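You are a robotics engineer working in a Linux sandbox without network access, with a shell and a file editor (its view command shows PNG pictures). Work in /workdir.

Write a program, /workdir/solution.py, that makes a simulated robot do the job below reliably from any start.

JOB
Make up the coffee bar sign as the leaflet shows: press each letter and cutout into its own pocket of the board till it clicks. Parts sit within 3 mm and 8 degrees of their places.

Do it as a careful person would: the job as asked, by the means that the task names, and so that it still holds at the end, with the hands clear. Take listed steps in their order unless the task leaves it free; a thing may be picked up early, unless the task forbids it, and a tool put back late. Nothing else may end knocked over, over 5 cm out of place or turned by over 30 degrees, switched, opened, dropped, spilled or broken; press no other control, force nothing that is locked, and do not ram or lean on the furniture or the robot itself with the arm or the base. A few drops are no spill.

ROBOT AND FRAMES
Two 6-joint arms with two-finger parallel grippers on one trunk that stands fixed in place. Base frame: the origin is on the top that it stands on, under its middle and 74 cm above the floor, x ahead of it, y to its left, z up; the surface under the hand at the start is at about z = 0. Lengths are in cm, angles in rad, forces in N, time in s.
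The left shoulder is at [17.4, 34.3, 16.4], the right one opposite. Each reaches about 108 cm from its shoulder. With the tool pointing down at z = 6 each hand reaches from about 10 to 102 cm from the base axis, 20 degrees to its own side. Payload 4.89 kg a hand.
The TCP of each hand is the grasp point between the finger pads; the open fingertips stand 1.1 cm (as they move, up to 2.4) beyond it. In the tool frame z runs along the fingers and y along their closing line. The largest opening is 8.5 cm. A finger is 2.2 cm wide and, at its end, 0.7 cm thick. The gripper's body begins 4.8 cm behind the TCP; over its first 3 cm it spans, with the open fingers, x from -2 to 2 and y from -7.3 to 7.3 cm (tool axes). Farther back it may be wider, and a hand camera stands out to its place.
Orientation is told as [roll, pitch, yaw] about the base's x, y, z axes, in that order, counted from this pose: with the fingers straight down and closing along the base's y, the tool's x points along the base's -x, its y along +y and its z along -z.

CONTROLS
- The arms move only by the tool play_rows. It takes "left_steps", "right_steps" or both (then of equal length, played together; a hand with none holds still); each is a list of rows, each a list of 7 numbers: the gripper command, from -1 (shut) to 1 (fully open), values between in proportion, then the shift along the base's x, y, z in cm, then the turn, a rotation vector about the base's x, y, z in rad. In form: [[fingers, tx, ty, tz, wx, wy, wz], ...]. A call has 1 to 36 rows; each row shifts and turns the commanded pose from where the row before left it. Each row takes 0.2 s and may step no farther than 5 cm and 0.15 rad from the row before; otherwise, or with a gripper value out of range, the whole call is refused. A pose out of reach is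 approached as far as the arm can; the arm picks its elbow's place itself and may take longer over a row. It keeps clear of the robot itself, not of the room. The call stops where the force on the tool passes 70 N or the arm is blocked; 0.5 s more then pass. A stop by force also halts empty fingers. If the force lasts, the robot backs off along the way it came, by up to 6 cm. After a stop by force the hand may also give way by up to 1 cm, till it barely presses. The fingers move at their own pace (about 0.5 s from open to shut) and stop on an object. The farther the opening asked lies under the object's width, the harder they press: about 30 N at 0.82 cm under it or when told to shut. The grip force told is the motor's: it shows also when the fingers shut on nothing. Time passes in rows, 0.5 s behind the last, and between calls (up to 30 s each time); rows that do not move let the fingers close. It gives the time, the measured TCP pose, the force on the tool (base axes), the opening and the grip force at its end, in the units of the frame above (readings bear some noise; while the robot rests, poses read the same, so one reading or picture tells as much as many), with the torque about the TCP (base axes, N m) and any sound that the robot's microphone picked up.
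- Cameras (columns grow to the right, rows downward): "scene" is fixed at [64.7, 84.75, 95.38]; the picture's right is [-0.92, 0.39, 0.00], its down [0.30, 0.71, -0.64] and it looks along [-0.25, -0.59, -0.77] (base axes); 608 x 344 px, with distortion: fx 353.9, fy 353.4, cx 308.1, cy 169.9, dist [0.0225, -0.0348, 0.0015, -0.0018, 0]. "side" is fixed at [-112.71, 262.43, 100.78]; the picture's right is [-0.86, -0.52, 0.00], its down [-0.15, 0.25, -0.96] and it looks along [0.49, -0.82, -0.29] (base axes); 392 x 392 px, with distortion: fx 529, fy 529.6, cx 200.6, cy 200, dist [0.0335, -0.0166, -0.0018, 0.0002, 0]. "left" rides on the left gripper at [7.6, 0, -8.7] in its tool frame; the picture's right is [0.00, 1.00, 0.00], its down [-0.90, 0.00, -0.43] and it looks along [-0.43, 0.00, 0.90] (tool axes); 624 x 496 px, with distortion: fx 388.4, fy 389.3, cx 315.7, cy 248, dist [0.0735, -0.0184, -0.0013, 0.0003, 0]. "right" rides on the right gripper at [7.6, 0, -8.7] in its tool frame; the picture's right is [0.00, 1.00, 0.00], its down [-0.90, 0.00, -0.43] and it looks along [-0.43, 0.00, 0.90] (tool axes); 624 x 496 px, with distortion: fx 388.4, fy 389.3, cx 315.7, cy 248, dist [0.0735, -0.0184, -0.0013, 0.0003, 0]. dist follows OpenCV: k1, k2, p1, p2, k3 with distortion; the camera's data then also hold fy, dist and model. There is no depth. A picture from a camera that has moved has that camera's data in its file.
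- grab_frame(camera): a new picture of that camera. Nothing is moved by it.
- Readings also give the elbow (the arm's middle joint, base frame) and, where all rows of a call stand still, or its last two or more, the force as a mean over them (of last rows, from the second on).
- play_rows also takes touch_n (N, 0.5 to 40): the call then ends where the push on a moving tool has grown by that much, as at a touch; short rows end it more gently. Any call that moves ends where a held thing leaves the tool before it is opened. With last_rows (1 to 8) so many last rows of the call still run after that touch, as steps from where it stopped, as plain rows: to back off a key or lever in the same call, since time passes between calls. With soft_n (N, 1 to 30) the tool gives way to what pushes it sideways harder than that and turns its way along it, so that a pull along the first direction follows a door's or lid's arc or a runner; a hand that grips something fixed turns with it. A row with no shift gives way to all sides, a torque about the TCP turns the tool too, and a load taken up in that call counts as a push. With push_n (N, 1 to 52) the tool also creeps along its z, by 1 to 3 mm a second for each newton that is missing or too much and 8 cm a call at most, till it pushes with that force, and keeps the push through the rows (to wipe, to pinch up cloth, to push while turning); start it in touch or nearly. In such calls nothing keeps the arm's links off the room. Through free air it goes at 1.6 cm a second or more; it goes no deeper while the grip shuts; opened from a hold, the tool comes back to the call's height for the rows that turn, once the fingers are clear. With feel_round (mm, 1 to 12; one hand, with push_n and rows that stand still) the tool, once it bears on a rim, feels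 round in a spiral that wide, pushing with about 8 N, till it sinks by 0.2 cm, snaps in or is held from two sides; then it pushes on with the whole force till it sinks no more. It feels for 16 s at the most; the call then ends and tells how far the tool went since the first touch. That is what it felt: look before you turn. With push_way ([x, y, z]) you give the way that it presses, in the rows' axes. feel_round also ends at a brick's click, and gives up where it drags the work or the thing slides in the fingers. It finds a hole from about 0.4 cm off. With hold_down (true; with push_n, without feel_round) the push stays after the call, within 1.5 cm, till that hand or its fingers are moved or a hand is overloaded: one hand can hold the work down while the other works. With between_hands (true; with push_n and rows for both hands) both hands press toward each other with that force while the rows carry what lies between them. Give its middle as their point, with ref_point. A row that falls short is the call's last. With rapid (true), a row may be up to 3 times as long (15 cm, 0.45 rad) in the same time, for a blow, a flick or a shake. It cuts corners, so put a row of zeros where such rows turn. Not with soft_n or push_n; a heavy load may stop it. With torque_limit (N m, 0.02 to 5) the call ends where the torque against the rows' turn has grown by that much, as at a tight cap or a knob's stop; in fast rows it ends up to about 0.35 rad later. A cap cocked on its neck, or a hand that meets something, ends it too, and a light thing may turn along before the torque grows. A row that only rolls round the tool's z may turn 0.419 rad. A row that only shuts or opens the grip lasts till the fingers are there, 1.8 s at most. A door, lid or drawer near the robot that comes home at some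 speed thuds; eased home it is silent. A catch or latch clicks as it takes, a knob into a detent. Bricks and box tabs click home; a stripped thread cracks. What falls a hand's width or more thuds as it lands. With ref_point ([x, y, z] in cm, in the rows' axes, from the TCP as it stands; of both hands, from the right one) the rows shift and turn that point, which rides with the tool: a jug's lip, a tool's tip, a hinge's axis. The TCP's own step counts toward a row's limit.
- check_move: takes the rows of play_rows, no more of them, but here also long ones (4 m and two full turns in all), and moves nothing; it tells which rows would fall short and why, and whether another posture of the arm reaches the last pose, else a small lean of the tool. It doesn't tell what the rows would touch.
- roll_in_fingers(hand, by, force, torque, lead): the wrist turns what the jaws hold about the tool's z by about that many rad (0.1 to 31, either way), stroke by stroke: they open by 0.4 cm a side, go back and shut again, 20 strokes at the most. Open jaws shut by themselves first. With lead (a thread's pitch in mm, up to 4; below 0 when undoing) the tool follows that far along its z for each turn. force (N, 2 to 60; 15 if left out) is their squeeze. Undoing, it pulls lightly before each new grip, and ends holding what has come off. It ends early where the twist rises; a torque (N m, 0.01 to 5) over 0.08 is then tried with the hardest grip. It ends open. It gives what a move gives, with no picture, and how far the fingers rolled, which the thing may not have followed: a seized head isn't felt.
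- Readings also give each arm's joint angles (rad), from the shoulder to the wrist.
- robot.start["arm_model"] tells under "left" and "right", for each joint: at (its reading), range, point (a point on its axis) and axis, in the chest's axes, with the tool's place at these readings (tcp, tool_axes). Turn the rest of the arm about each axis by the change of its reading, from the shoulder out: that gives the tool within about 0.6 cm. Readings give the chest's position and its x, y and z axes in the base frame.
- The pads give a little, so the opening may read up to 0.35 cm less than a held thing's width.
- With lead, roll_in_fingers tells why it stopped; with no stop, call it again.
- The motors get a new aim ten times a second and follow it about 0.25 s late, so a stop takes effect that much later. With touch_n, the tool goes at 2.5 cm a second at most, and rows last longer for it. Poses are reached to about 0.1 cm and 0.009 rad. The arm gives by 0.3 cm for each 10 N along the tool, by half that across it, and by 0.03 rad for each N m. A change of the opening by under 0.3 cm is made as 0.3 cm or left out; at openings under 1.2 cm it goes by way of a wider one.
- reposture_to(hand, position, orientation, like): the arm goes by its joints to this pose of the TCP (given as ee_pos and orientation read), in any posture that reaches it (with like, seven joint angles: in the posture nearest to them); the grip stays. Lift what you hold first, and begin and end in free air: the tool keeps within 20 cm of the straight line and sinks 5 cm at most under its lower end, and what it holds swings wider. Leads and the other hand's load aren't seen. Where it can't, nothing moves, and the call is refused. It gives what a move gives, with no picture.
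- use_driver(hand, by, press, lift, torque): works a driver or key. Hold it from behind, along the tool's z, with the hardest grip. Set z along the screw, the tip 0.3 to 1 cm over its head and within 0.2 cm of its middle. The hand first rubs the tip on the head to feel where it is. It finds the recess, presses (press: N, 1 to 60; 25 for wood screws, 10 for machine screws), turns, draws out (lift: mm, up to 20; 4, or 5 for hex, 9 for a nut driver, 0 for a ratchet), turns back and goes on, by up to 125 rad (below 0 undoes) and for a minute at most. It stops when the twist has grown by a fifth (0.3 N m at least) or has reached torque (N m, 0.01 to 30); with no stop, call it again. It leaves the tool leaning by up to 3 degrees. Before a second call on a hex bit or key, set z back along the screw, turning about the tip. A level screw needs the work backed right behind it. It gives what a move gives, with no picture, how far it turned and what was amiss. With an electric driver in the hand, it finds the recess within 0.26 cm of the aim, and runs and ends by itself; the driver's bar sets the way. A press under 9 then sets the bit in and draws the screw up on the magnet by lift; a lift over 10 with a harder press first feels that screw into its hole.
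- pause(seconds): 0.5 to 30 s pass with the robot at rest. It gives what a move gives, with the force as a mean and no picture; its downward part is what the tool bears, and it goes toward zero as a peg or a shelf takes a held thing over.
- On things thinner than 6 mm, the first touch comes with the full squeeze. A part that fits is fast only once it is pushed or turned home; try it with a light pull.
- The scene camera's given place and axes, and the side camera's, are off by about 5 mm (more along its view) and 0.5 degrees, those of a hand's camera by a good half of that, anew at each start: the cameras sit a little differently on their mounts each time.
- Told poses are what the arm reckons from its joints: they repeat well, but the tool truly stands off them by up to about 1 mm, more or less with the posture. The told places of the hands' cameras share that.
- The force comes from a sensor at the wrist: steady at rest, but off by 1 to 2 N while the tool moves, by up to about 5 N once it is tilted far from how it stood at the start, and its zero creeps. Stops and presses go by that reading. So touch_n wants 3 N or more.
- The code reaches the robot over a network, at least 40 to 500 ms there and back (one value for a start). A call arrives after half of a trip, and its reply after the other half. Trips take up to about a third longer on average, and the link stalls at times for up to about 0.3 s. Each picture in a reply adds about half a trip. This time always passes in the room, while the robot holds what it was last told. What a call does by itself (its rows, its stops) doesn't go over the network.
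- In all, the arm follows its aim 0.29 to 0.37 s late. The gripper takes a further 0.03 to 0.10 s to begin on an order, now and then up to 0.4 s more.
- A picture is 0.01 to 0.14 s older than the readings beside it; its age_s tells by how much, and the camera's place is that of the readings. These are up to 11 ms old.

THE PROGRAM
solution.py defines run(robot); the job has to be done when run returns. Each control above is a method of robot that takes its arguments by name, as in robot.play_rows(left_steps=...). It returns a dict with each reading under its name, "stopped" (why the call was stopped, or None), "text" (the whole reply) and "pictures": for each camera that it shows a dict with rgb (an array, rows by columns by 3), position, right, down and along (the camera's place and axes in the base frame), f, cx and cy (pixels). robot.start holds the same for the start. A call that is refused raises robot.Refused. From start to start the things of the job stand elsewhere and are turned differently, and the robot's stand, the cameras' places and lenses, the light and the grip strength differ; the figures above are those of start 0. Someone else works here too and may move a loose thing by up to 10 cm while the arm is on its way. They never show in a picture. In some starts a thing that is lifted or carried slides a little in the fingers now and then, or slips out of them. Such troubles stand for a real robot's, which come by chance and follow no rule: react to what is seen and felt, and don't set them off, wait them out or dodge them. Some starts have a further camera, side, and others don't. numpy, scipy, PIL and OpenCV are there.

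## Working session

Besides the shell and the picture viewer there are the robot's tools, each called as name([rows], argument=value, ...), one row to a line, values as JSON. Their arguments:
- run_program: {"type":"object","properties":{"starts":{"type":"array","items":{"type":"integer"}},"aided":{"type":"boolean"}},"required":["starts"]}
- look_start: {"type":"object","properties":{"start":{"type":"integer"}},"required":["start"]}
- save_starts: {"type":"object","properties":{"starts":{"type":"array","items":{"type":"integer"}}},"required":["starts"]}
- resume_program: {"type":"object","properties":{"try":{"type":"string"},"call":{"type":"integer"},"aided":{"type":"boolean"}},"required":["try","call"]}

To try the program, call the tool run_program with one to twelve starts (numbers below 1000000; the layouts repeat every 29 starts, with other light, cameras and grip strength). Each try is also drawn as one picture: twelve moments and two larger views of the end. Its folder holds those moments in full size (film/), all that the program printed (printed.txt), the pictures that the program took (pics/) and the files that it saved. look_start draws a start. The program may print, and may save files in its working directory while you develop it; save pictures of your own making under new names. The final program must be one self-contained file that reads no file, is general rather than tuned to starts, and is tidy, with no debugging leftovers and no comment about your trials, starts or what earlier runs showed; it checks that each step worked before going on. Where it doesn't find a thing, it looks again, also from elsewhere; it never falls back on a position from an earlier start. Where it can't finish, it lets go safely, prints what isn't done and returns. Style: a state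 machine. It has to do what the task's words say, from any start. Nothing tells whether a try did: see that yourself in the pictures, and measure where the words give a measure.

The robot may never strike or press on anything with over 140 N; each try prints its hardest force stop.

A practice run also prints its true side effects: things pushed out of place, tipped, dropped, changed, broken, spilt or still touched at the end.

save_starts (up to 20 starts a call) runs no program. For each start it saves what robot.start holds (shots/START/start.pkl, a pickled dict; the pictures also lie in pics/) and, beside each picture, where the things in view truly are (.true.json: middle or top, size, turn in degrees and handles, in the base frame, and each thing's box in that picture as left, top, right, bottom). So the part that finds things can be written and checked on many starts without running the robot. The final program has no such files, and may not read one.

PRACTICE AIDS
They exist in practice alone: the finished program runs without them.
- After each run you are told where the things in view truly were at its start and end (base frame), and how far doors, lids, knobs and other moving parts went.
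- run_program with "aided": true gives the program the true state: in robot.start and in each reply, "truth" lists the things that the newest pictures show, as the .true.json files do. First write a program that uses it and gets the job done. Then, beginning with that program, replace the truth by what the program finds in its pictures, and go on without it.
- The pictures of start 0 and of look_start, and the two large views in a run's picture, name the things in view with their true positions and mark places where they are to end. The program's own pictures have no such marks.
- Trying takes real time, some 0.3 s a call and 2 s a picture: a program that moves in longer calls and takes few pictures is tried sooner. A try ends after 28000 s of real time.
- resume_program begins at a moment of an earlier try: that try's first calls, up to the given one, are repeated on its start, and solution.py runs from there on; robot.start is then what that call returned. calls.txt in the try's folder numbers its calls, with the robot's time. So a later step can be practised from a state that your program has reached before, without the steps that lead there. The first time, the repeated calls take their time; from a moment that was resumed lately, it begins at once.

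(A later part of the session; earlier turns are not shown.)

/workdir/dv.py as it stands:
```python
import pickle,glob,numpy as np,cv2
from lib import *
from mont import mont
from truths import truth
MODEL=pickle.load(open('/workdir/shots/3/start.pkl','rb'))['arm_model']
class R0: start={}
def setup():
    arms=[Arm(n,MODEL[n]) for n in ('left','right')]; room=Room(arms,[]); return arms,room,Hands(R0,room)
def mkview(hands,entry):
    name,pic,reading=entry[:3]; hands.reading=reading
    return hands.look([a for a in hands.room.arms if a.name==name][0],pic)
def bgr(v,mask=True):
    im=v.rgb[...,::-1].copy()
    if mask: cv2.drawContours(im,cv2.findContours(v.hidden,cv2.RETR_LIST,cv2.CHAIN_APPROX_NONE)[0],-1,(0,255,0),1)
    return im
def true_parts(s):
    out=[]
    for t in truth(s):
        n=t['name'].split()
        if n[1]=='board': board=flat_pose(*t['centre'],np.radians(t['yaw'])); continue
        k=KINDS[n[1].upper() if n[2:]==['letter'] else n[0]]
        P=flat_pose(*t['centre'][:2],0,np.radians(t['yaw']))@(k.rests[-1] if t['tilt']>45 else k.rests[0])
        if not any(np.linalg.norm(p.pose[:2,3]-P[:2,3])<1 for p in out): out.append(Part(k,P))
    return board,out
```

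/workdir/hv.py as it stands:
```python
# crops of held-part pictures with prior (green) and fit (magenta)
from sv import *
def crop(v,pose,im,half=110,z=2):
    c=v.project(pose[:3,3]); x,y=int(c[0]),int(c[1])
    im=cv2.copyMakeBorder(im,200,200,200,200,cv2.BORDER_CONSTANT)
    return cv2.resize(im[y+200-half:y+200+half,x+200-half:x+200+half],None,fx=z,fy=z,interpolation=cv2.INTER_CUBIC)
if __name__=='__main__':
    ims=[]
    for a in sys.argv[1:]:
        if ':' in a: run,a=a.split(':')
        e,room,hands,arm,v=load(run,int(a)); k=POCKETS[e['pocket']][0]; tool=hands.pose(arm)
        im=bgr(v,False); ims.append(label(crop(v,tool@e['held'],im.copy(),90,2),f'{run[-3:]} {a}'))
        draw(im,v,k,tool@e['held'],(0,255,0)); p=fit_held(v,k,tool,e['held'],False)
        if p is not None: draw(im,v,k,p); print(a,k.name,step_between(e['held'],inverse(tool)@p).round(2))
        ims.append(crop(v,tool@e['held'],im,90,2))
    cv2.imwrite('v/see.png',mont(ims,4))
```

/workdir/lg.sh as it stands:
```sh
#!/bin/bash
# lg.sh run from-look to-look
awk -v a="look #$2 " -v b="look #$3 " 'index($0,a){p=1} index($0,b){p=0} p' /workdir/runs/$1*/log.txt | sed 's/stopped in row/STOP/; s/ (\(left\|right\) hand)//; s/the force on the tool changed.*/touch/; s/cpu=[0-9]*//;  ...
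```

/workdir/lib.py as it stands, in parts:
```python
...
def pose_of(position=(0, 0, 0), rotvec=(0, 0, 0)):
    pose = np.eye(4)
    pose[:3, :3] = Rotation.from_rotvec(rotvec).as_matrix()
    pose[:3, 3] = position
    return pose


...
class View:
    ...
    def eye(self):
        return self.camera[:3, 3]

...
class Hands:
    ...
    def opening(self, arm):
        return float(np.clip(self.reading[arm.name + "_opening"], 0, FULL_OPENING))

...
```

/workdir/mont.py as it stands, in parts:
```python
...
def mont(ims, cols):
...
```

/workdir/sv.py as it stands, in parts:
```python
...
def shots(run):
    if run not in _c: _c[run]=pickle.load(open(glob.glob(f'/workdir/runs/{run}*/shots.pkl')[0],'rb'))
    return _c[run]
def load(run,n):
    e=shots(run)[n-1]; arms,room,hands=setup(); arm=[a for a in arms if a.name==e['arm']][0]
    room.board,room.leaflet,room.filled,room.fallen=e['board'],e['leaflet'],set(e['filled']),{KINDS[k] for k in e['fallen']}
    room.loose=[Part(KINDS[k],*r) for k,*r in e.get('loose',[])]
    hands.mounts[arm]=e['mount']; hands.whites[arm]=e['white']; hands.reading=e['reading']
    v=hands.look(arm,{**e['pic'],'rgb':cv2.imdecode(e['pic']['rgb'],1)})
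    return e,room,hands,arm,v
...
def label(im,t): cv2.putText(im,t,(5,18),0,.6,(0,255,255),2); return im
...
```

resume_program(try="016_start127", call=263)

```text
start 127: the program ran to its end; ended at 575 s after 72 calls; force stops 0; side effects: sign saucer10 is still touched; picture: runs/017_start127/film.png
truly, at the start (base frame, cm): sign board middle [22.0, 16.8, 0.9], turned 180.0 degrees; cream c letter middle [35.4, 61.3, 1.0], turned -28.0 degrees; cream o letter middle [41.2, -0.8, 1.0], turned 48.0 degrees; cream f letter middle [48.6, -12.2, 1.0], turned 135.0 degrees; cream f letter middle [12.7, 56.2, 1.0], turned -12.0 degrees; cream e letter middle [30.6, 52.5, 1.0], turned -101.0 degrees; cream e letter middle [21.5, 38.1, 1.0], turned -154.0 degrees; yellow b letter middle [34.4, -11.6, 1.0], turned -93.0 degrees; yellow a letter middle [28.9, -25.7, 1.0], turned 66.0 degrees; yellow r letter middle [17.4, -1.1, 1.0], turned -160.0 degrees; cup cutout middle [42.9, 43.3, 1.0], turned -91.0 degrees; saucer cutout middle [39.8, 34.2, 0.6], turned -124.0 degrees; steam cutout middle [8.8, -6.2, 1.0], turned -84.0 degrees; steam cutout middle [26.1, 0.7, 1.0], turned -61.0 degrees; steam cutout middle [21.6, 71.2, 1.0], turned -30.0 degrees; bean cutout middle [47.3, 68.4, 1.0], turned -72.0 degrees
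truly, at the end (base frame, cm): sign board middle [22.1, 16.8, 0.9], turned 180.0 degrees; cream c letter middle [33.5, 9.5, 2.3], turned 180.0 degrees; cream o letter middle [28.9, 9.5, 2.3], turned 0.0 degrees; cream f letter middle [24.3, 9.6, 2.3], turned 180.0 degrees; cream f letter middle [19.7, 9.6, 2.3], turned 179.0 degrees; cream e letter middle [15.1, 9.6, 2.3], turned 180.0 degrees; yellow b letter middle [33.6, 17.1, 2.3], turned 179.0 degrees; yellow a letter middle [29.0, 17.1, 2.3], turned 180.0 degrees; yellow r letter middle [24.4, 17.2, 2.3], turned 179.0 degrees; cup cutout middle [13.3, 22.6, 2.3], turned -180.0 degrees; saucer cutout middle [14.1, 25.7, 2.8], turned 0.0 degrees; steam cutout middle [8.8, -6.2, 1.0], turned -84.0 degrees; steam cutout middle [26.1, 0.7, 1.0], turned -61.0 degrees; steam cutout middle [21.6, 71.2, 1.0], turned -30.0 degrees; bean cutout middle [47.3, 68.4, 1.0], turned -72.0 degrees; bean cutout middle [12.3, -10.9, 1.0], turned -149.0 degrees
0 0: at [0.01 0.01] depth 0.13 pushed [ 0.01 -0.01] 0.14 [-1.6  0.9  6.6] 5.61 
0.1 0: at [ 0.09 -0.06] depth 0.13 pushed [ 0.1  -0.08] 0.13 [-1.   0.9  7.3] 5.61 
-0.1 0: at [-0.1  0. ] depth 0.14 pushed [-0.1  -0.01] 0.14 [-1.3  1.5  7.7] 5.61 
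-0.2 0: at [-0.22  0.04] depth 0.14 pushed [-0.22  0.01] 0.15 [-1.8  1.4  7.4] 5.61 
-0.3 0: at [-0.33 -0.03] depth 0.12 pushed [-0.32 -0.05] 0.12 [-1.5  1.2  7.6] 5.61 
0 0.1: at [0.01 0.14] depth 0.16 pushed [0.01 0.13] 0.16 [-1.4  1.3  7.8] 5.61 
0 0.2: at [0.   0.15] depth 0.15 pushed [0.03 0.16] 0.16 [ 0.   1.4 10. ] 5.61 
0 -0.1: at [-0.01 -0.07] depth 0.16 pushed [ 0.   -0.09] 0.17 [-1.8  1.1  7.6] 5.61 
-0.13 0.1: at [-0.12  0.1 ] depth 0.18 pushed [-0.11  0.08] 0.19 [-0.9  1.9  7.8] 5.61 
-0.13 0.2: at [-0.15  0.19] depth 0.15 pushed [-0.13  0.17] 0.20 [-0.7  1.8  7.7] 5.61 
-0.13 -0.1: at [-0.14 -0.14] depth 0.18 pushed [-0.13 -0.15] 0.18 [-1.5  1.2  8.5] 5.61 
0.2 0: at [0.2  0.05] depth 0.18 pushed [0.2  0.03] 0.19 [-2.1  0.7  7.7] 5.61 
0 0: at [0.03 0.  ] depth 0.18 pushed [ 0.02 -0.01] 0.18 [2.1 0.  6. ] 5.61 
0.1 0: at [ 0.05 -0.02] depth 0.18 pushed [ 0.05 -0.04] 0.18 [ 1.9 -0.8  6. ] 5.61 
-0.1 0: at [-0.09  0.04] depth 0.18 pushed [-0.09  0.03] 0.18 [1.4 0.4 6.2] 5.61 
-0.2 0: at [-0.28  0.01] depth 0.20 pushed [-0.27  0.02] 0.21 [-0.8 -2.3  6.4] 5.61 
-0.3 0: at [-0.28  0.03] depth 0.19 pushed [-0.28  0.02] 0.19 [1.8 0.  7. ] 5.61 
0 0.1: at [0.   0.12] depth 0.20 pushed [0.  0.1] 0.20 [1.2 0.4 6.7] 5.61 
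0 0.2: at [-0.01  0.22] depth 0.68 pushed [0.  0.2] 0.71 [1.4 0.5 7.1] 5.61 
0 -0.1: at [-0.02 -0.03] depth 0.22 pushed [-0.02 -0.05] 0.22 [ 2.  -0.1  6.2] 5.61 
-0.13 0.1: at [-0.13  0.1 ] depth 0.22 pushed [-0.13  0.09] 0.22 [-0.6  1.6  7.7] 5.61 
-0.13 0.2: at [-0.16  0.2 ] depth 0.23 pushed [-0.15  0.18] 0.27 [-0.4  0.6  7.3] 5.61 
-0.13 -0.1: at [-0.11 -0.07] depth 0.23 pushed [-0.12 -0.08] 0.23 [ 1.3 -0.1  5.6] 5.61 
0.2 0: at [0.2 0. ] depth 0.23 pushed [ 0.18 -0.01] 0.26 [-1.6  1.3  7.2] 5.61
```

```bash
cd /workdir && python - <<'E'
from sv import *
np.set_printoptions(suppress=True,linewidth=200)
for run in ['016_start127','016_start126','014_start133']:
  for name in ('left','right'):
    A=[];b=[];T=[]
    for e in shots(run):
        if e['arm']!=name: continue
        r=e['reading']; R=Rotation.from_euler('xyz',r[name+'_orientation']).as_matrix()@pose_of(rotvec=(0,np.pi,0))[:3,:3]; t=np.array(r[name+'_ee_pos'])
        A.append(np.c_[R,np.eye(3)]); b.append(e['pic']['position']-t); T.append((e['n'],e['state']))
    A=np.array(A);b=np.array(b)
    x=np.linalg.lstsq(A.reshape(-1,6),b.ravel(),rcond=None)[0]; res=b-A@x
    print(run,name,x.round(3),res.std(0).round(3),len(b))
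    if run=='016_start127' and name=='left':
        for t,r in list(zip(T,res))[:30]: print(t,r.round(2))
E
grep -n "grab_frame" -A1 runs/016_start127/calls.txt | head -4; ls runs/016_start127/pics | head -4
```

```text
016_start127 left [ 7.628 -0.001 -8.661  0.097 -0.031 -0.071] [0.021 0.019 0.019] 83
(3, 'survey') [ 0.01 -0.01  0.  ]
(4, 'calibrate') [0.02 0.01 0.  ]
(5, 'calibrate') [-0.    0.02  0.  ]
(6, 'calibrate') [-0.04  0.01  0.02]
(7, 'look_below') [-0.01  0.04  0.09]
(8, 'take') [-0.02 -0.    0.01]
(9, 'take') [-0.    0.02  0.02]
(10, 'align') [-0.01  0.03 -0.02]
(11, 'look_below') [-0.03  0.04  0.01]
(12, 'take') [ 0.02 -0.    0.01]
(13, 'take') [-0.02 -0.   -0.  ]
(14, 'align') [ 0.07 -0.   -0.04]
(15, 'look_below') [-0.04  0.01 -0.02]
(16, 'take') [ 0.02  0.01 -0.01]
(17, 'take') [-0.    0.04 -0.  ]
(18, 'align') [ 0.03 -0.02 -0.  ]
(19, 'look_below') [ 0.04 -0.01 -0.02]
(20, 'look_below') [ 0.01  0.01 -0.02]
(21, 'take') [ 0.04 -0.02  0.01]
(22, 'take') [-0.01  0.02  0.03]
(23, 'look_below') [-0.03  0.04  0.  ]
(24, 'take') [-0.01  0.02  0.02]
(25, 'take') [-0.01  0.02  0.02]
(26, 'align') [ 0.03  0.   -0.01]
(27, 'look_below') [ 0.04 -0.03  0.01]
(28, 'take') [-0.01 -0.01  0.02]
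(29, 'take') [-0.01 -0.01  0.01]
(30, 'align') [-0.01  0.   -0.  ]
(53, 'look_below') [-0.02 -0.    0.03]
(54, 'take') [-0.02  0.02  0.  ]
016_start127 right [ 7.635  0.002 -8.712  0.047 -0.011 -0.075] [0.021 0.018 0.026] 24
016_start126 left [ 7.632  0.004 -8.656 -0.113  0.044 -0.09 ] [0.02  0.022 0.021] 51
016_start126 right [ 7.634  0.001 -8.664 -0.055  0.014 -0.046] [0.02  0.019 0.023] 181
014_start133 left [ 7.633 -0.002 -8.697 -0.01  -0.093 -0.099] [0.021 0.024 0.023] 69
014_start133 right [ 7.634  0.004 -8.661  0.001 -0.043 -0.027] [0.026 0.022 0.02 ] 57
5:5 10.4 s grab_frame
6-6 12.8 s play_rows
7:7 13.0 s grab_frame
8-8 20.5 s play_rows
000_left.json
000_left.png
000_right.json
000_right.png
```

```bash
cd /workdir && ./lg.sh 016_start126 75 101 200 | grep -v "fit_board\|^   play r n=[0-9]*  t.*op=8.5\|^   play l n=[0-9]*  t.*op=8.5\|look #"; ./lg.sh 016_start126 120 135 200
```

```text
      stray_place [38.82,-27.05,2.6]
      find_stray q=0.52 [38.54,-27.1,2.74] tilt 2 yaw -38 table=False seat=False true []
approach [10 saucer] 
   play l n=10  t=537.8 at [38.23,-27.39,12.21] F=[-0.4,-0.3,0.2] op=7.0  
take [10 saucer]  w=5.6 op=7.0 pocket=None tilt=15
   play l n=15 {'touch_n': 6} t=541.7 at [38.33,-27.4,5.28] F=[-0.3,-0.5,0.4] op=7.0  
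   play l n=1  t=543.6 at [38.3,-27.5,5.79] F=[-2.2,-1.2,10.0] op=4.35  
lost_hold [10 saucer] 
   play l n=1  t=545.8 at [38.29,-27.52,5.83] F=[-0.5,0.1,0.3] op=6.15  
   play l n=2  t=547.1 at [38.31,-27.4,8.27] F=[-0.6,0.0,0.0] op=6.15  
!!! SETBACK saucer the part slipped from the fingers
choose [10 saucer] 
approach [10 saucer] 
locate [10 saucer] 
      note_parts steam:0.67@[38.6,0.3]
      stray_place [40.03,-26.92,2.6]
      stray_place [38.93,-27.02,2.6]
      find_stray q=0.53 [38.6,-27.09,2.75] tilt 2 yaw -36 table=False seat=False true []
approach [10 saucer] 
   play l n=10  t=575.8 at [38.24,-27.36,12.27] F=[-1.1,-0.4,0.2] op=7.04  
take [10 saucer]  w=5.6 op=7.0 pocket=None tilt=15
   play l n=16 {'touch_n': 6} t=579.9 at [38.48,-27.47,5.3] F=[-1.1,0.3,0.7] op=7.04  
   play l n=1  t=582.4 at [38.37,-27.57,5.75] F=[-4.7,-0.1,14.0] op=4.44  
lost_hold [10 saucer] 
   play l n=1  t=584.6 at [38.31,-27.6,5.87] F=[-0.6,-0.4,-0.5] op=6.24  
   play l n=2  t=585.9 at [38.38,-27.41,8.27] F=[-1.1,0.0,0.0] op=6.24  
!!! SETBACK saucer the part slipped from the fingers
choose [10 saucer] 
approach [10 saucer] 
locate [10 saucer] 
      note_parts steam:0.80@[37.5,-69.9] bean:0.73@[25.6,-35.3]
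      stray_place [39.5,-28.98,2.6]
      stray_place [39.2,-27.28,2.6]
      find_stray q=0.49 [38.64,-27.11,2.73] tilt 2 yaw -35 table=False seat=False true []
approach [10 saucer] 
   play l n=7  t=612.8 at [38.33,-27.44,12.2] F=[-0.8,-0.1,0.0] op=7.04  
take [10 saucer]  w=5.6 op=7.0 pocket=None tilt=15
   play l n=15 {'touch_n': 6} t=616.7 at [38.41,-27.43,5.26] F=[-0.5,0.2,0.7] op=7.04  
   play l n=1  t=619.0 at [38.3,-27.56,5.83] F=[-4.0,-3.1,11.3] op=4.17  
lost_hold [10 saucer] 
   play l n=1  t=621.1 at [38.3,-27.57,5.89] F=[-1.0,-0.4,0.5] op=6.21  
   play l n=2  t=622.4 at [38.42,-27.41,8.29] F=[-1.0,0.0,0.0] op=6.21  
!!! SETBACK saucer the part slipped from the fingers
choose [10 saucer] 
approach [10 saucer] 
locate [10 saucer] 
   play l n=20  t=627.4 at [37.43,-27.67,21.85] F=[-0.6,0.1,-0.4] op=8.48  
      note_parts steam:0.66@[38.5,0.3]
      stray_place [40.03,-26.95,2.6]
   play l n=5  t=630.0 at [37.54,-26.97,14.78] F=[0.9,-0.8,1.1] op=8.48  
   play l n=19  t=635.1 at [41.83,-25.16,14.67] F=[0.3,-0.5,0.4] op=8.48  
   play l n=10  t=638.5 at [42.33,-27.88,14.83] F=[-2.1,1.1,0.0] op=8.48  
   play l n=19  t=643.7 at [39.11,-24.69,14.77] F=[1.2,-0.8,0.7] op=8.48  
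      stray_place [38.93,-27.05,2.6]
      find_stray q=0.54 [38.61,-27.1,2.74] tilt 1 yaw -34 table=False seat=False true []
approach [10 saucer] 
   play l n=17  t=652.4 at [38.37,-27.46,11.58] F=[-1.0,-0.2,0.3] op=7.0  
take [10 saucer]  w=5.6 op=7.0 pocket=None tilt=15
   play l n=14 {'touch_n': 6} t=656.1 at [38.39,-27.49,4.7] F=[-0.7,-0.5,1.0] op=7.0  
   play l n=1  t=657.4 at [38.39,-27.49,4.7] F=[-1.4,-0.6,0.9] op=5.59  
lift_stray [10 saucer] 
   play l n=16 {'touch_n': 8} t=661.5 at [38.39,-27.46,6.13] F=[-0.6,-0.5,-0.3] op=5.59  
carry [10 saucer] 
   play l n=1  t=662.6 at [38.37,-27.45,7.44] F=[-0.9,-0.6,-0.2] op=5.59  
   play l n=9  t=665.3 at [41.54,-41.86,7.23] F=[1.1,-1.1,0.4] op=5.59  
set_down [10 saucer] 
   play l n=22 {'touch_n': 4} t=670.6 at [41.53,-41.87,2.89] F=[1.7,-1.7,1.4] op=5.59 STOP 22: touch
   play l n=1  t=671.9 at [41.53,-41.87,2.89] F=[1.4,-1.4,0.6] op=6.56  
   play l n=2  t=673.2 at [41.53,-41.86,6.42] F=[1.4,-0.7,0.5] op=6.56  
approach [10 saucer] 
   play l n=21  t=678.4 at [43.99,28.62,51.93] F=[-1.3,-0.1,-0.2] op=6.56  
   play r n=11  t=682.1 at [42.06,-41.91,9.93] F=[0.0,0.6,-0.5] op=7.45  
look_below [10 saucer] 
      note_parts saucer:0.75@[42.0,-41.8]
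approach [10 saucer] 
take [10 saucer]  w=5.6 op=7.4 pocket=10 tilt=0
   play r n=16 {'touch_n': 6} t=687.0 at [42.2,-41.81,2.92] F=[-0.1,0.3,0.1] op=7.45  
      near fit [0.015,0.015,-0.029,-0.0,0.003,0.002] 0.71 50
   play r n=1  t=688.7 at [42.19,-41.8,2.93] F=[0.0,0.1,0.4] op=5.59  
      near fit [0.044,0.036,-0.022,0.0,-0.001,-0.009] 0.74 51
carry [10 saucer] 
   play r n=3  t=690.7 at [42.15,-41.82,7.47] F=[0.3,0.3,-0.7] op=5.59  
   play r n=13  t=694.2 at [38.72,-27.12,7.37] F=[0.6,0.0,-0.6] op=5.59  
align [10 saucer] 
      fit_held [-0.063,-0.003,0.07,0.003,-0.073,-0.012]
insert [10 saucer] 
   play r n=5 {'touch_n': 6} t=696.7 at [38.94,-26.98,5.74] F=[0.2,0.0,-0.2] op=5.59 off [0.046,-0.016,1.415,0.004,0.0,0.0]  
   play r n=14 {'touch_n': 4} t=699.5 at [38.97,-26.99,4.77] F=[0.5,-0.1,0.0] op=5.59 off [0.076,-0.026,0.445,0.004,-0.002,0.001] STOP 10: touch
   play r n=3  t=701.0 at [38.83,-27.13,5.47] F=[0.2,-0.3,-0.7] op=5.59 off [-0.064,-0.166,1.145,-0.003,0.005,-0.0]  
   play r n=12 {'touch_n': 4} t=703.3 at [38.91,-27.18,4.77] F=[0.6,-0.9,0.0] op=5.59 off [0.016,-0.216,0.445,-0.003,0.005,-0.0] STOP 8: touch
   play r n=4  t=705.0 at [38.94,-26.78,5.46] F=[0.9,-0.4,-0.6] op=5.59 off [0.046,0.184,1.135,0.004,-0.002,0.001]  
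   play r n=12 {'touch_n': 4} t=707.4 at [38.86,-26.7,4.76] F=[0.7,-0.2,0.4] op=5.59 off [-0.034,0.264,0.435,0.004,-0.002,0.001] STOP 8: touch
   play r n=3  t=709.0 at [38.88,-27.03,5.42] F=[0.5,-0.3,-0.7] op=5.59 off [-0.014,-0.066,1.095,-0.006,-0.002,0.001]  
   play r n=11 {'touch_n': 4} t=711.3 at [38.88,-27.01,4.72] F=[0.5,-0.1,0.3] op=5.59 off [-0.014,-0.046,0.395,-0.005,-0.002,0.001] STOP 8: touch
   play r n=3  t=712.8 at [38.73,-27.0,5.4] F=[1.0,0.2,-0.7] op=5.59 off [-0.164,-0.036,1.075,0.002,0.001,0.0]  
   play r n=11 {'touch_n': 4} t=715.2 at [38.73,-27.01,4.72] F=[0.7,0.1,0.2] op=5.59 off [-0.164,-0.046,0.395,0.002,0.003,0.0] STOP 8: touch
   play r n=3  t=716.7 at [39.07,-27.09,5.38] F=[0.1,-0.2,-0.6] op=5.59 off [0.176,-0.126,1.055,0.002,0.003,0.0]  
   play r n=11 {'touch_n': 4} t=718.9 at [39.08,-27.05,4.76] F=[0.8,0.1,-0.4] op=5.59 off [0.186,-0.086,0.435,0.002,0.0,0.0] STOP 7: touch
   play r n=4  t=720.6 at [38.7,-26.88,5.44] F=[0.9,0.1,-0.7] op=5.59 off [-0.194,0.084,1.115,0.002,0.0,0.0]  
   play r n=12 {'touch_n': 4} t=723.3 at [38.7,-26.89,4.71] F=[0.7,-0.3,0.5] op=5.59 off [-0.194,0.074,0.385,0.002,0.0,0.0] STOP 9: touch
   play r n=3  t=724.8 at [39.06,-26.83,5.39] F=[0.4,-0.2,-0.8] op=5.59 off [0.166,0.134,1.065,-0.005,-0.006,0.001]  
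   play r n=11 {'touch_n': 4} t=727.0 at [39.13,-26.9,4.75] F=[0.4,-0.2,-0.2] op=5.59 off [0.236,0.064,0.425,-0.005,-0.007,0.001] STOP 7: touch
   play r n=4  t=728.8 at [38.89,-27.37,5.47] F=[0.6,0.0,-0.7] op=5.59 off [-0.004,-0.406,1.145,0.002,0.0,0.001]  
   play r n=12 {'touch_n': 4} t=731.1 at [38.87,-27.36,4.79] F=[0.2,-0.3,-0.4] op=5.59 off [-0.024,-0.396,0.465,0.002,0.0,0.001] STOP 8: touch
   play r n=4  t=732.8 at [38.88,-26.55,5.46] F=[0.6,-0.6,-0.7] op=5.59 off [-0.014,0.414,1.135,0.002,0.0,0.001]  
   play r n=12 {'touch_n': 4} t=735.1 at [38.92,-26.54,4.77] F=[0.4,-0.2,0.3] op=5.59 off [0.026,0.424,0.445,0.002,0.0,0.001] STOP 8: touch
   play r n=4  t=736.8 at [38.54,-26.94,5.47] F=[0.5,0.1,-0.6] op=5.59 off [-0.354,0.024,1.145,-0.001,0.003,-0.005]  
   play r n=12 {'touch_n': 4} t=739.4 at [38.52,-26.94,4.72] F=[0.9,-0.2,0.3] op=5.59 off [-0.374,0.024,0.395,-0.001,0.003,-0.005] STOP 9: touch
   play r n=4  t=741.1 at [39.22,-27.03,5.37] F=[-0.2,-0.4,-0.4] op=5.59 off [0.326,-0.066,1.045,-0.001,0.003,-0.005]  
   play r n=11 {'touch_n': 4} t=743.2 at [39.3,-26.97,4.78] F=[0.2,-0.1,0.2] op=5.59 off [0.406,-0.006,0.455,-0.001,0.003,-0.005] STOP 7: touch
withdraw [10 saucer] 
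!!! SETBACK saucer the part did not go into its pocket
   play r n=2  t=744.5 at [39.31,-26.96,7.56] F=[0.5,-0.6,-1.1] op=5.59  
put_aside [10 saucer] 
carry [10 saucer] 
   play r n=5  t=746.5 at [36.14,-38.67,7.39] F=[0.6,0.3,-0.3] op=5.59  
set_down [10 saucer] 
   play r n=22 {'touch_n': 4} t=751.6 at [36.12,-38.69,2.96] F=[0.5,-0.1,0.2] op=5.59 STOP 22: touch
   play r n=1  t=752.9 at [36.14,-38.7,2.96] F=[-0.1,0.1,-0.2] op=6.56  
   play r n=2  t=754.2 at [36.1,-38.71,6.27] F=[0.3,0.1,-0.8] op=6.56  
approach [10 saucer] 
   play r n=2  t=756.1 at [36.01,-38.75,9.9] F=[0.3,-0.2,-0.7] op=7.48  
look_below [10 saucer] 
      note_parts bean:0.67@[25.6,-35.3] saucer:0.70@[35.9,-39.0]
approach [10 saucer] 
take [10 saucer]  w=5.6 op=7.4 pocket=10 tilt=0
   play r n=15 {'touch_n': 6} t=760.8 at [36.03,-38.89,2.98] F=[-0.2,0.0,-0.3] op=7.48  
      near fit [0.011,0.012,0.01,-0.003,0.002,-0.01] 0.61 43
   play r n=1  t=762.6 at [36.04,-38.89,3.01] F=[-0.1,0.0,0.2] op=5.59  
      near fit [-0.091,0.042,0.003,-0.002,0.001,-0.008] 0.54 36
carry [10 saucer] 
   play r n=3  t=764.5 at [36.0,-38.89,7.42] F=[-0.1,0.1,-0.7] op=5.59  
   play r n=5  t=766.4 at [38.86,-27.04,7.31] F=[0.3,-0.6,-0.4] op=5.59  
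align [10 saucer] 
      fit_held [0.004,-0.004,0.015,-0.0,0.012,0.007]
insert [10 saucer] 
   play r n=5 {'touch_n': 6} t=768.9 at [38.93,-27.15,5.66] F=[0.3,-0.1,-0.8] op=5.59 off [-0.001,-0.041,1.391,-0.002,0.0,0.005]  
   play r n=14 {'touch_n': 4} t=771.5 at [38.96,-27.15,4.81] F=[0.2,-0.2,-0.5] op=5.59 off [0.029,-0.041,0.541,-0.002,0.0,0.005] STOP 9: touch
   play r n=3  t=773.0 at [38.9,-27.31,5.52] F=[0.2,-0.1,-0.6] op=5.59 off [-0.031,-0.201,1.251,-0.002,0.0,-0.003]  
   play r n=13 {'touch_n': 4} t=775.4 at [38.95,-27.27,4.81] F=[0.1,-0.2,0.0] op=5.59 off [0.019,-0.161,0.541,-0.002,0.0,-0.003] STOP 8: touch
   play r n=3  t=776.9 at [38.9,-26.94,5.48] F=[0.3,-0.2,-1.1] op=5.59 off [-0.031,0.169,1.211,-0.002,0.0,0.005]  
   play r n=12 {'touch_n': 4} t=779.3 at [38.94,-26.94,4.76] F=[0.3,-0.2,-0.2] op=5.59 off [0.009,0.169,0.491,-0.002,0.0,0.005] STOP 8: touch
   play r n=3  t=780.8 at [38.87,-27.07,5.47] F=[-0.1,0.0,-0.8] op=5.59 off [-0.061,0.039,1.201,0.003,-0.007,-0.004]  
   play r n=12 {'touch_n': 4} t=783.9 at [38.92,-27.09,4.31] F=[0.4,-0.2,-0.1] op=5.59 off [-0.011,0.019,0.041,0.003,-0.007,-0.004] STOP 11: touch
press [10 saucer] 
   play r n=6 {'push_n': 22.0,'push_way': [0,0,-1]} t=786.0 at [38.92,-27.08,3.82] F=[-5.0,-0.3,19.7] op=5.59 off [-0.011,0.029,-0.449,0.003,0.0,-0.002]  
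   play r n=1  t=787.1 at [38.92,-27.08,3.82] F=[-1.6,-0.3,7.9] op=5.59 off [-0.011,0.029,-0.449,0.003,0.0,-0.003]  
   play r n=1  t=788.2 at [38.92,-27.08,3.82] F=[-0.8,-0.1,4.9] op=5.59 off [-0.011,0.029,-0.449,0.003,0.0,-0.003]  
release [10 saucer] 
   play r n=1  t=789.9 at [38.91,-27.08,3.82] F=[0.0,-0.1,-0.6] op=6.48  
   play r n=2  t=791.3 at [38.91,-27.07,6.08] F=[-0.1,-0.2,-1.1] op=6.48  
      is_seated 10 True
press_home [10 saucer] 
   play r n=2  t=793.2 at [38.84,-27.13,7.53] F=[0.3,0.0,-0.7] op=3.76  
   play r n=17 {'touch_n': 4} t=797.6 at [38.89,-27.13,5.46] F=[0.1,0.3,0.1] op=3.76 STOP 17: touch
   play r n=6 {'push_n': 40.0,'push_way': [0,0,-1]} t=800.4 at [39.08,-27.13,5.36] F=[-3.1,0.8,38.1] op=3.96  
   play r n=1  t=802.6 at [39.03,-27.11,5.45] F=[-1.0,-0.3,19.2] op=3.55  
   play r n=1  t=803.7 at [39.01,-27.11,5.47] F=[2.6,0.0,7.6] op=3.49  
   play r n=1  t=804.8 at [38.94,-27.1,5.51] F=[2.2,-0.1,2.4] op=3.43  
   play r n=2  t=806.0 at [38.81,-27.12,7.36] F=[0.1,-0.1,-0.9] op=3.84 STOP 2: the held thing left the tool; the commanded  
       {'stopped': 'STOP 2: the held thing left the tool; the commanded pose is now the measured one','stops so far': '1,the hardest at 70 N','stopped in row 2 (right hand)': 'the held thing left the 
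!!! SETBACK saucer the part did not click
choose [10 saucer] 
approach [10 saucer] 
   play r n=13  t=810.2 at [43.93,-28.57,51.99] F=[-0.3,0.2,-1.3] op=3.84  
   play l n=17  t=815.2 at [38.82,-27.11,11.18] F=[-0.3,-0.2,0.1] op=7.07  
take [10 saucer]  w=5.6 op=7.0 pocket=None tilt=0
   play l n=15 {'touch_n': 6} t=819.1 at [38.8,-27.09,4.29] F=[0.0,-0.6,0.0] op=7.07  
   play l n=1  t=820.5 at [38.8,-27.1,4.29] F=[0.1,-0.3,0.2] op=5.59  
lift_stray [10 saucer] 
   play l n=15 {'touch_n': 8} t=824.4 at [38.86,-27.07,5.74] F=[-0.3,-0.8,-0.4] op=5.59  
carry [10 saucer] 
   play l n=1  t=825.5 at [38.82,-27.04,7.45] F=[-0.4,-0.3,-0.5] op=5.59  
   play l n=4  t=827.2 at [41.99,-35.75,7.31] F=[-0.3,-0.1,0.5] op=5.59  
set_down [10 saucer] 
   play l n=22 {'touch_n': 4} t=832.4 at [42.0,-35.83,2.96] F=[-0.2,-0.4,1.7] op=5.59 STOP 22: touch
   play l n=1  t=833.7 at [42.0,-35.83,2.96] F=[-0.1,-0.4,1.2] op=6.56  
   play l n=2  t=835.0 at [42.02,-35.8,6.25] F=[-0.6,-0.1,-0.4] op=6.56  
approach [10 saucer] 
   play l n=7  t=838.1 at [41.96,-34.05,9.41] F=[4.7,-1.4,1.6] op=7.48  
look_below [10 saucer] 
   look #120 right
      note_parts 
      near fit [0.022,-0.44,-0.002,0.0,-0.001,0.002] 0.77 41
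approach [13 steam] 
take [13 steam]  w=1.4 op=3.2 pocket=None tilt=35
   play r n=15 {'touch_n': 6} t=1002.6 at [12.04,-55.57,3.01] F=[-2.1,1.4,-0.8] op=3.25  
   look #121 right
      near fit [0.0,0.0,0.0,0.0,0.0,0.0] 0.00 0
approach [13 steam] 
   play r n=2  t=1004.6 at [12.03,-55.59,6.93] F=[-2.4,1.8,-1.7] op=3.25  
   play r n=2  t=1006.5 at [12.12,-55.53,9.9] F=[-1.5,1.5,-1.6] op=3.25  
look_below [13 steam] 
   look #122 right
      note_parts 
      near fit [-0.004,0.02,-0.001,0.001,-0.001,-0.0] 0.75 38
approach [13 steam] 
take [13 steam]  w=1.4 op=3.2 pocket=None tilt=35
   play r n=15 {'touch_n': 6} t=1011.2 at [12.09,-55.58,2.93] F=[-2.1,1.3,-1.5] op=3.25  
   look #123 right
      near fit [0.0,0.0,0.0,0.0,0.0,0.0] 0.00 0
approach [13 steam] 
   play r n=2  t=1013.1 at [12.1,-55.57,6.89] F=[-1.9,1.6,-1.5] op=3.25  
   play r n=2  t=1015.0 at [12.11,-55.54,9.91] F=[-2.0,1.7,-1.9] op=3.25  
look_below [13 steam] 
   look #124 right
      note_parts 
      near fit [0.016,-0.034,-0.004,0.001,-0.001,0.006] 0.76 39
approach [13 steam] 
take [13 steam]  w=1.4 op=3.2 pocket=None tilt=35
   play r n=15 {'touch_n': 6} t=1019.7 at [12.11,-55.59,2.95] F=[-2.0,1.4,-1.3] op=3.25  
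   look #125 right
      near fit [0.0,0.0,0.0,0.0,0.0,0.0] 0.00 0
approach [13 steam] 
   play r n=2  t=1021.7 at [12.13,-55.6,6.94] F=[-2.3,1.6,-1.3] op=3.25  
   play r n=2  t=1023.5 at [12.11,-55.62,9.9] F=[-2.3,1.5,-2.1] op=3.25  
look_below [13 steam] 
   look #126 right
      note_parts 
      near fit [-0.008,0.051,-0.002,0.0,-0.0,0.002] 0.73 37
approach [13 steam] 
take [13 steam]  w=1.4 op=3.2 pocket=None tilt=35
   play r n=15 {'touch_n': 6} t=1028.3 at [12.11,-55.53,2.91] F=[-1.9,1.3,-1.3] op=3.25  
   look #127 right
      near fit [0.0,0.0,0.0,0.0,0.0,0.0] 0.00 0
approach [13 steam] 
   play r n=2  t=1030.3 at [12.12,-55.52,6.89] F=[-1.9,1.3,-1.9] op=3.25  
   play r n=2  t=1032.2 at [12.11,-55.55,9.97] F=[-1.9,1.0,-1.8] op=3.25  
look_below [13 steam] 
   look #128 right
      note_parts 
      near fit [-0.017,-0.014,-0.002,0.001,-0.001,-0.01] 0.78 40
approach [13 steam] 
take [13 steam]  w=1.4 op=3.2 pocket=None tilt=35
   play r n=16 {'touch_n': 6} t=1037.2 at [12.08,-55.55,2.92] F=[-1.6,1.4,-1.0] op=3.25  
   look #129 right
      near fit [0.0,0.0,0.0,0.0,0.0,0.0] 0.00 0
approach [13 steam] 
   play r n=2  t=1039.2 at [12.06,-55.55,6.86] F=[-1.7,1.4,-1.7] op=3.25  
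!!! SETBACK steam the part could not be made out
choose [13 steam] 
approach [13 steam] 
locate [13 steam] 
   play r n=5  t=1041.6 at [14.58,-60.63,20.69] F=[-1.2,0.7,-0.9] op=8.48  
   look #130 right
      fit_board [0.0,0.0,0.0,0.0,0.0,0.0] 0.00 0
      note_parts steam:0.76@[11.9,-54.2] bean:0.44@[25.9,-34.4]
approach [13 steam] 
   play r n=4  t=1045.1 at [12.09,-55.51,9.91] F=[-1.9,1.0,-1.6] op=3.16  
look_below [13 steam] 
   look #131 right
      note_parts 
      near fit [-0.016,0.019,-0.001,0.0,-0.001,-0.003] 0.76 39
approach [13 steam] 
take [13 steam]  w=1.4 op=3.2 pocket=None tilt=35
   play r n=15 {'touch_n': 6} t=1050.1 at [12.06,-55.63,2.91] F=[-1.7,1.6,-1.3] op=3.16  
   look #132 right
      near fit [0.0,0.0,0.0,0.0,0.0,0.0] 0.00 0
approach [13 steam] 
   play r n=2  t=1052.0 at [12.09,-55.61,6.97] F=[-1.8,1.3,-1.5] op=3.2  
   play r n=2  t=1053.9 at [12.16,-55.56,9.93] F=[-2.1,0.9,-1.7] op=3.2  
look_below [13 steam] 
   look #133 right
      note_parts bean:0.65@[25.7,-35.3]
      near fit [-0.026,-0.017,0.002,-0.0,-0.002,0.005] 0.78 40
approach [13 steam] 
take [13 steam]  w=1.4 op=3.2 pocket=None tilt=35
   play r n=16 {'touch_n': 6} t=1059.1 at [12.03,-55.59,2.92] F=[-2.1,1.3,-1.4] op=3.16  
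   look #134 right
      near fit [0.0,0.0,0.0,0.0,0.0,0.0] 0.00 0
approach [13 steam] 
   play r n=2  t=1061.0 at [12.07,-55.54,6.89] F=[-2.0,1.1,-1.4] op=3.2  
   play r n=2  t=1062.9 at [12.05,-55.62,9.95] F=[-2.0,1.3,-1.3] op=3.2  
look_below [13 steam] 
```

```bash
cd /workdir && python - <<'E'
from sv import *
from hv import crop
ims=[]
for run,n in [('016_start126',121),('016_start126',225),('016_start126',115),('016_start126',95),('016_start126',94),('016_start126',99)]:
    e,room,hands,arm,v=load(run,n); im=bgr(v,True)
    im=np.uint8(np.clip((im/255.)**0.6*255,0,255))
    ims.append(label(cv2.resize(im[190:496,160:470],None,fx=1.6,fy=1.6,interpolation=cv2.INTER_CUBIC),f'{n} {hands.opening(arm)}'))
cv2.imwrite('v/see.png',mont(ims,3))
E
```

```text
(no output)
```

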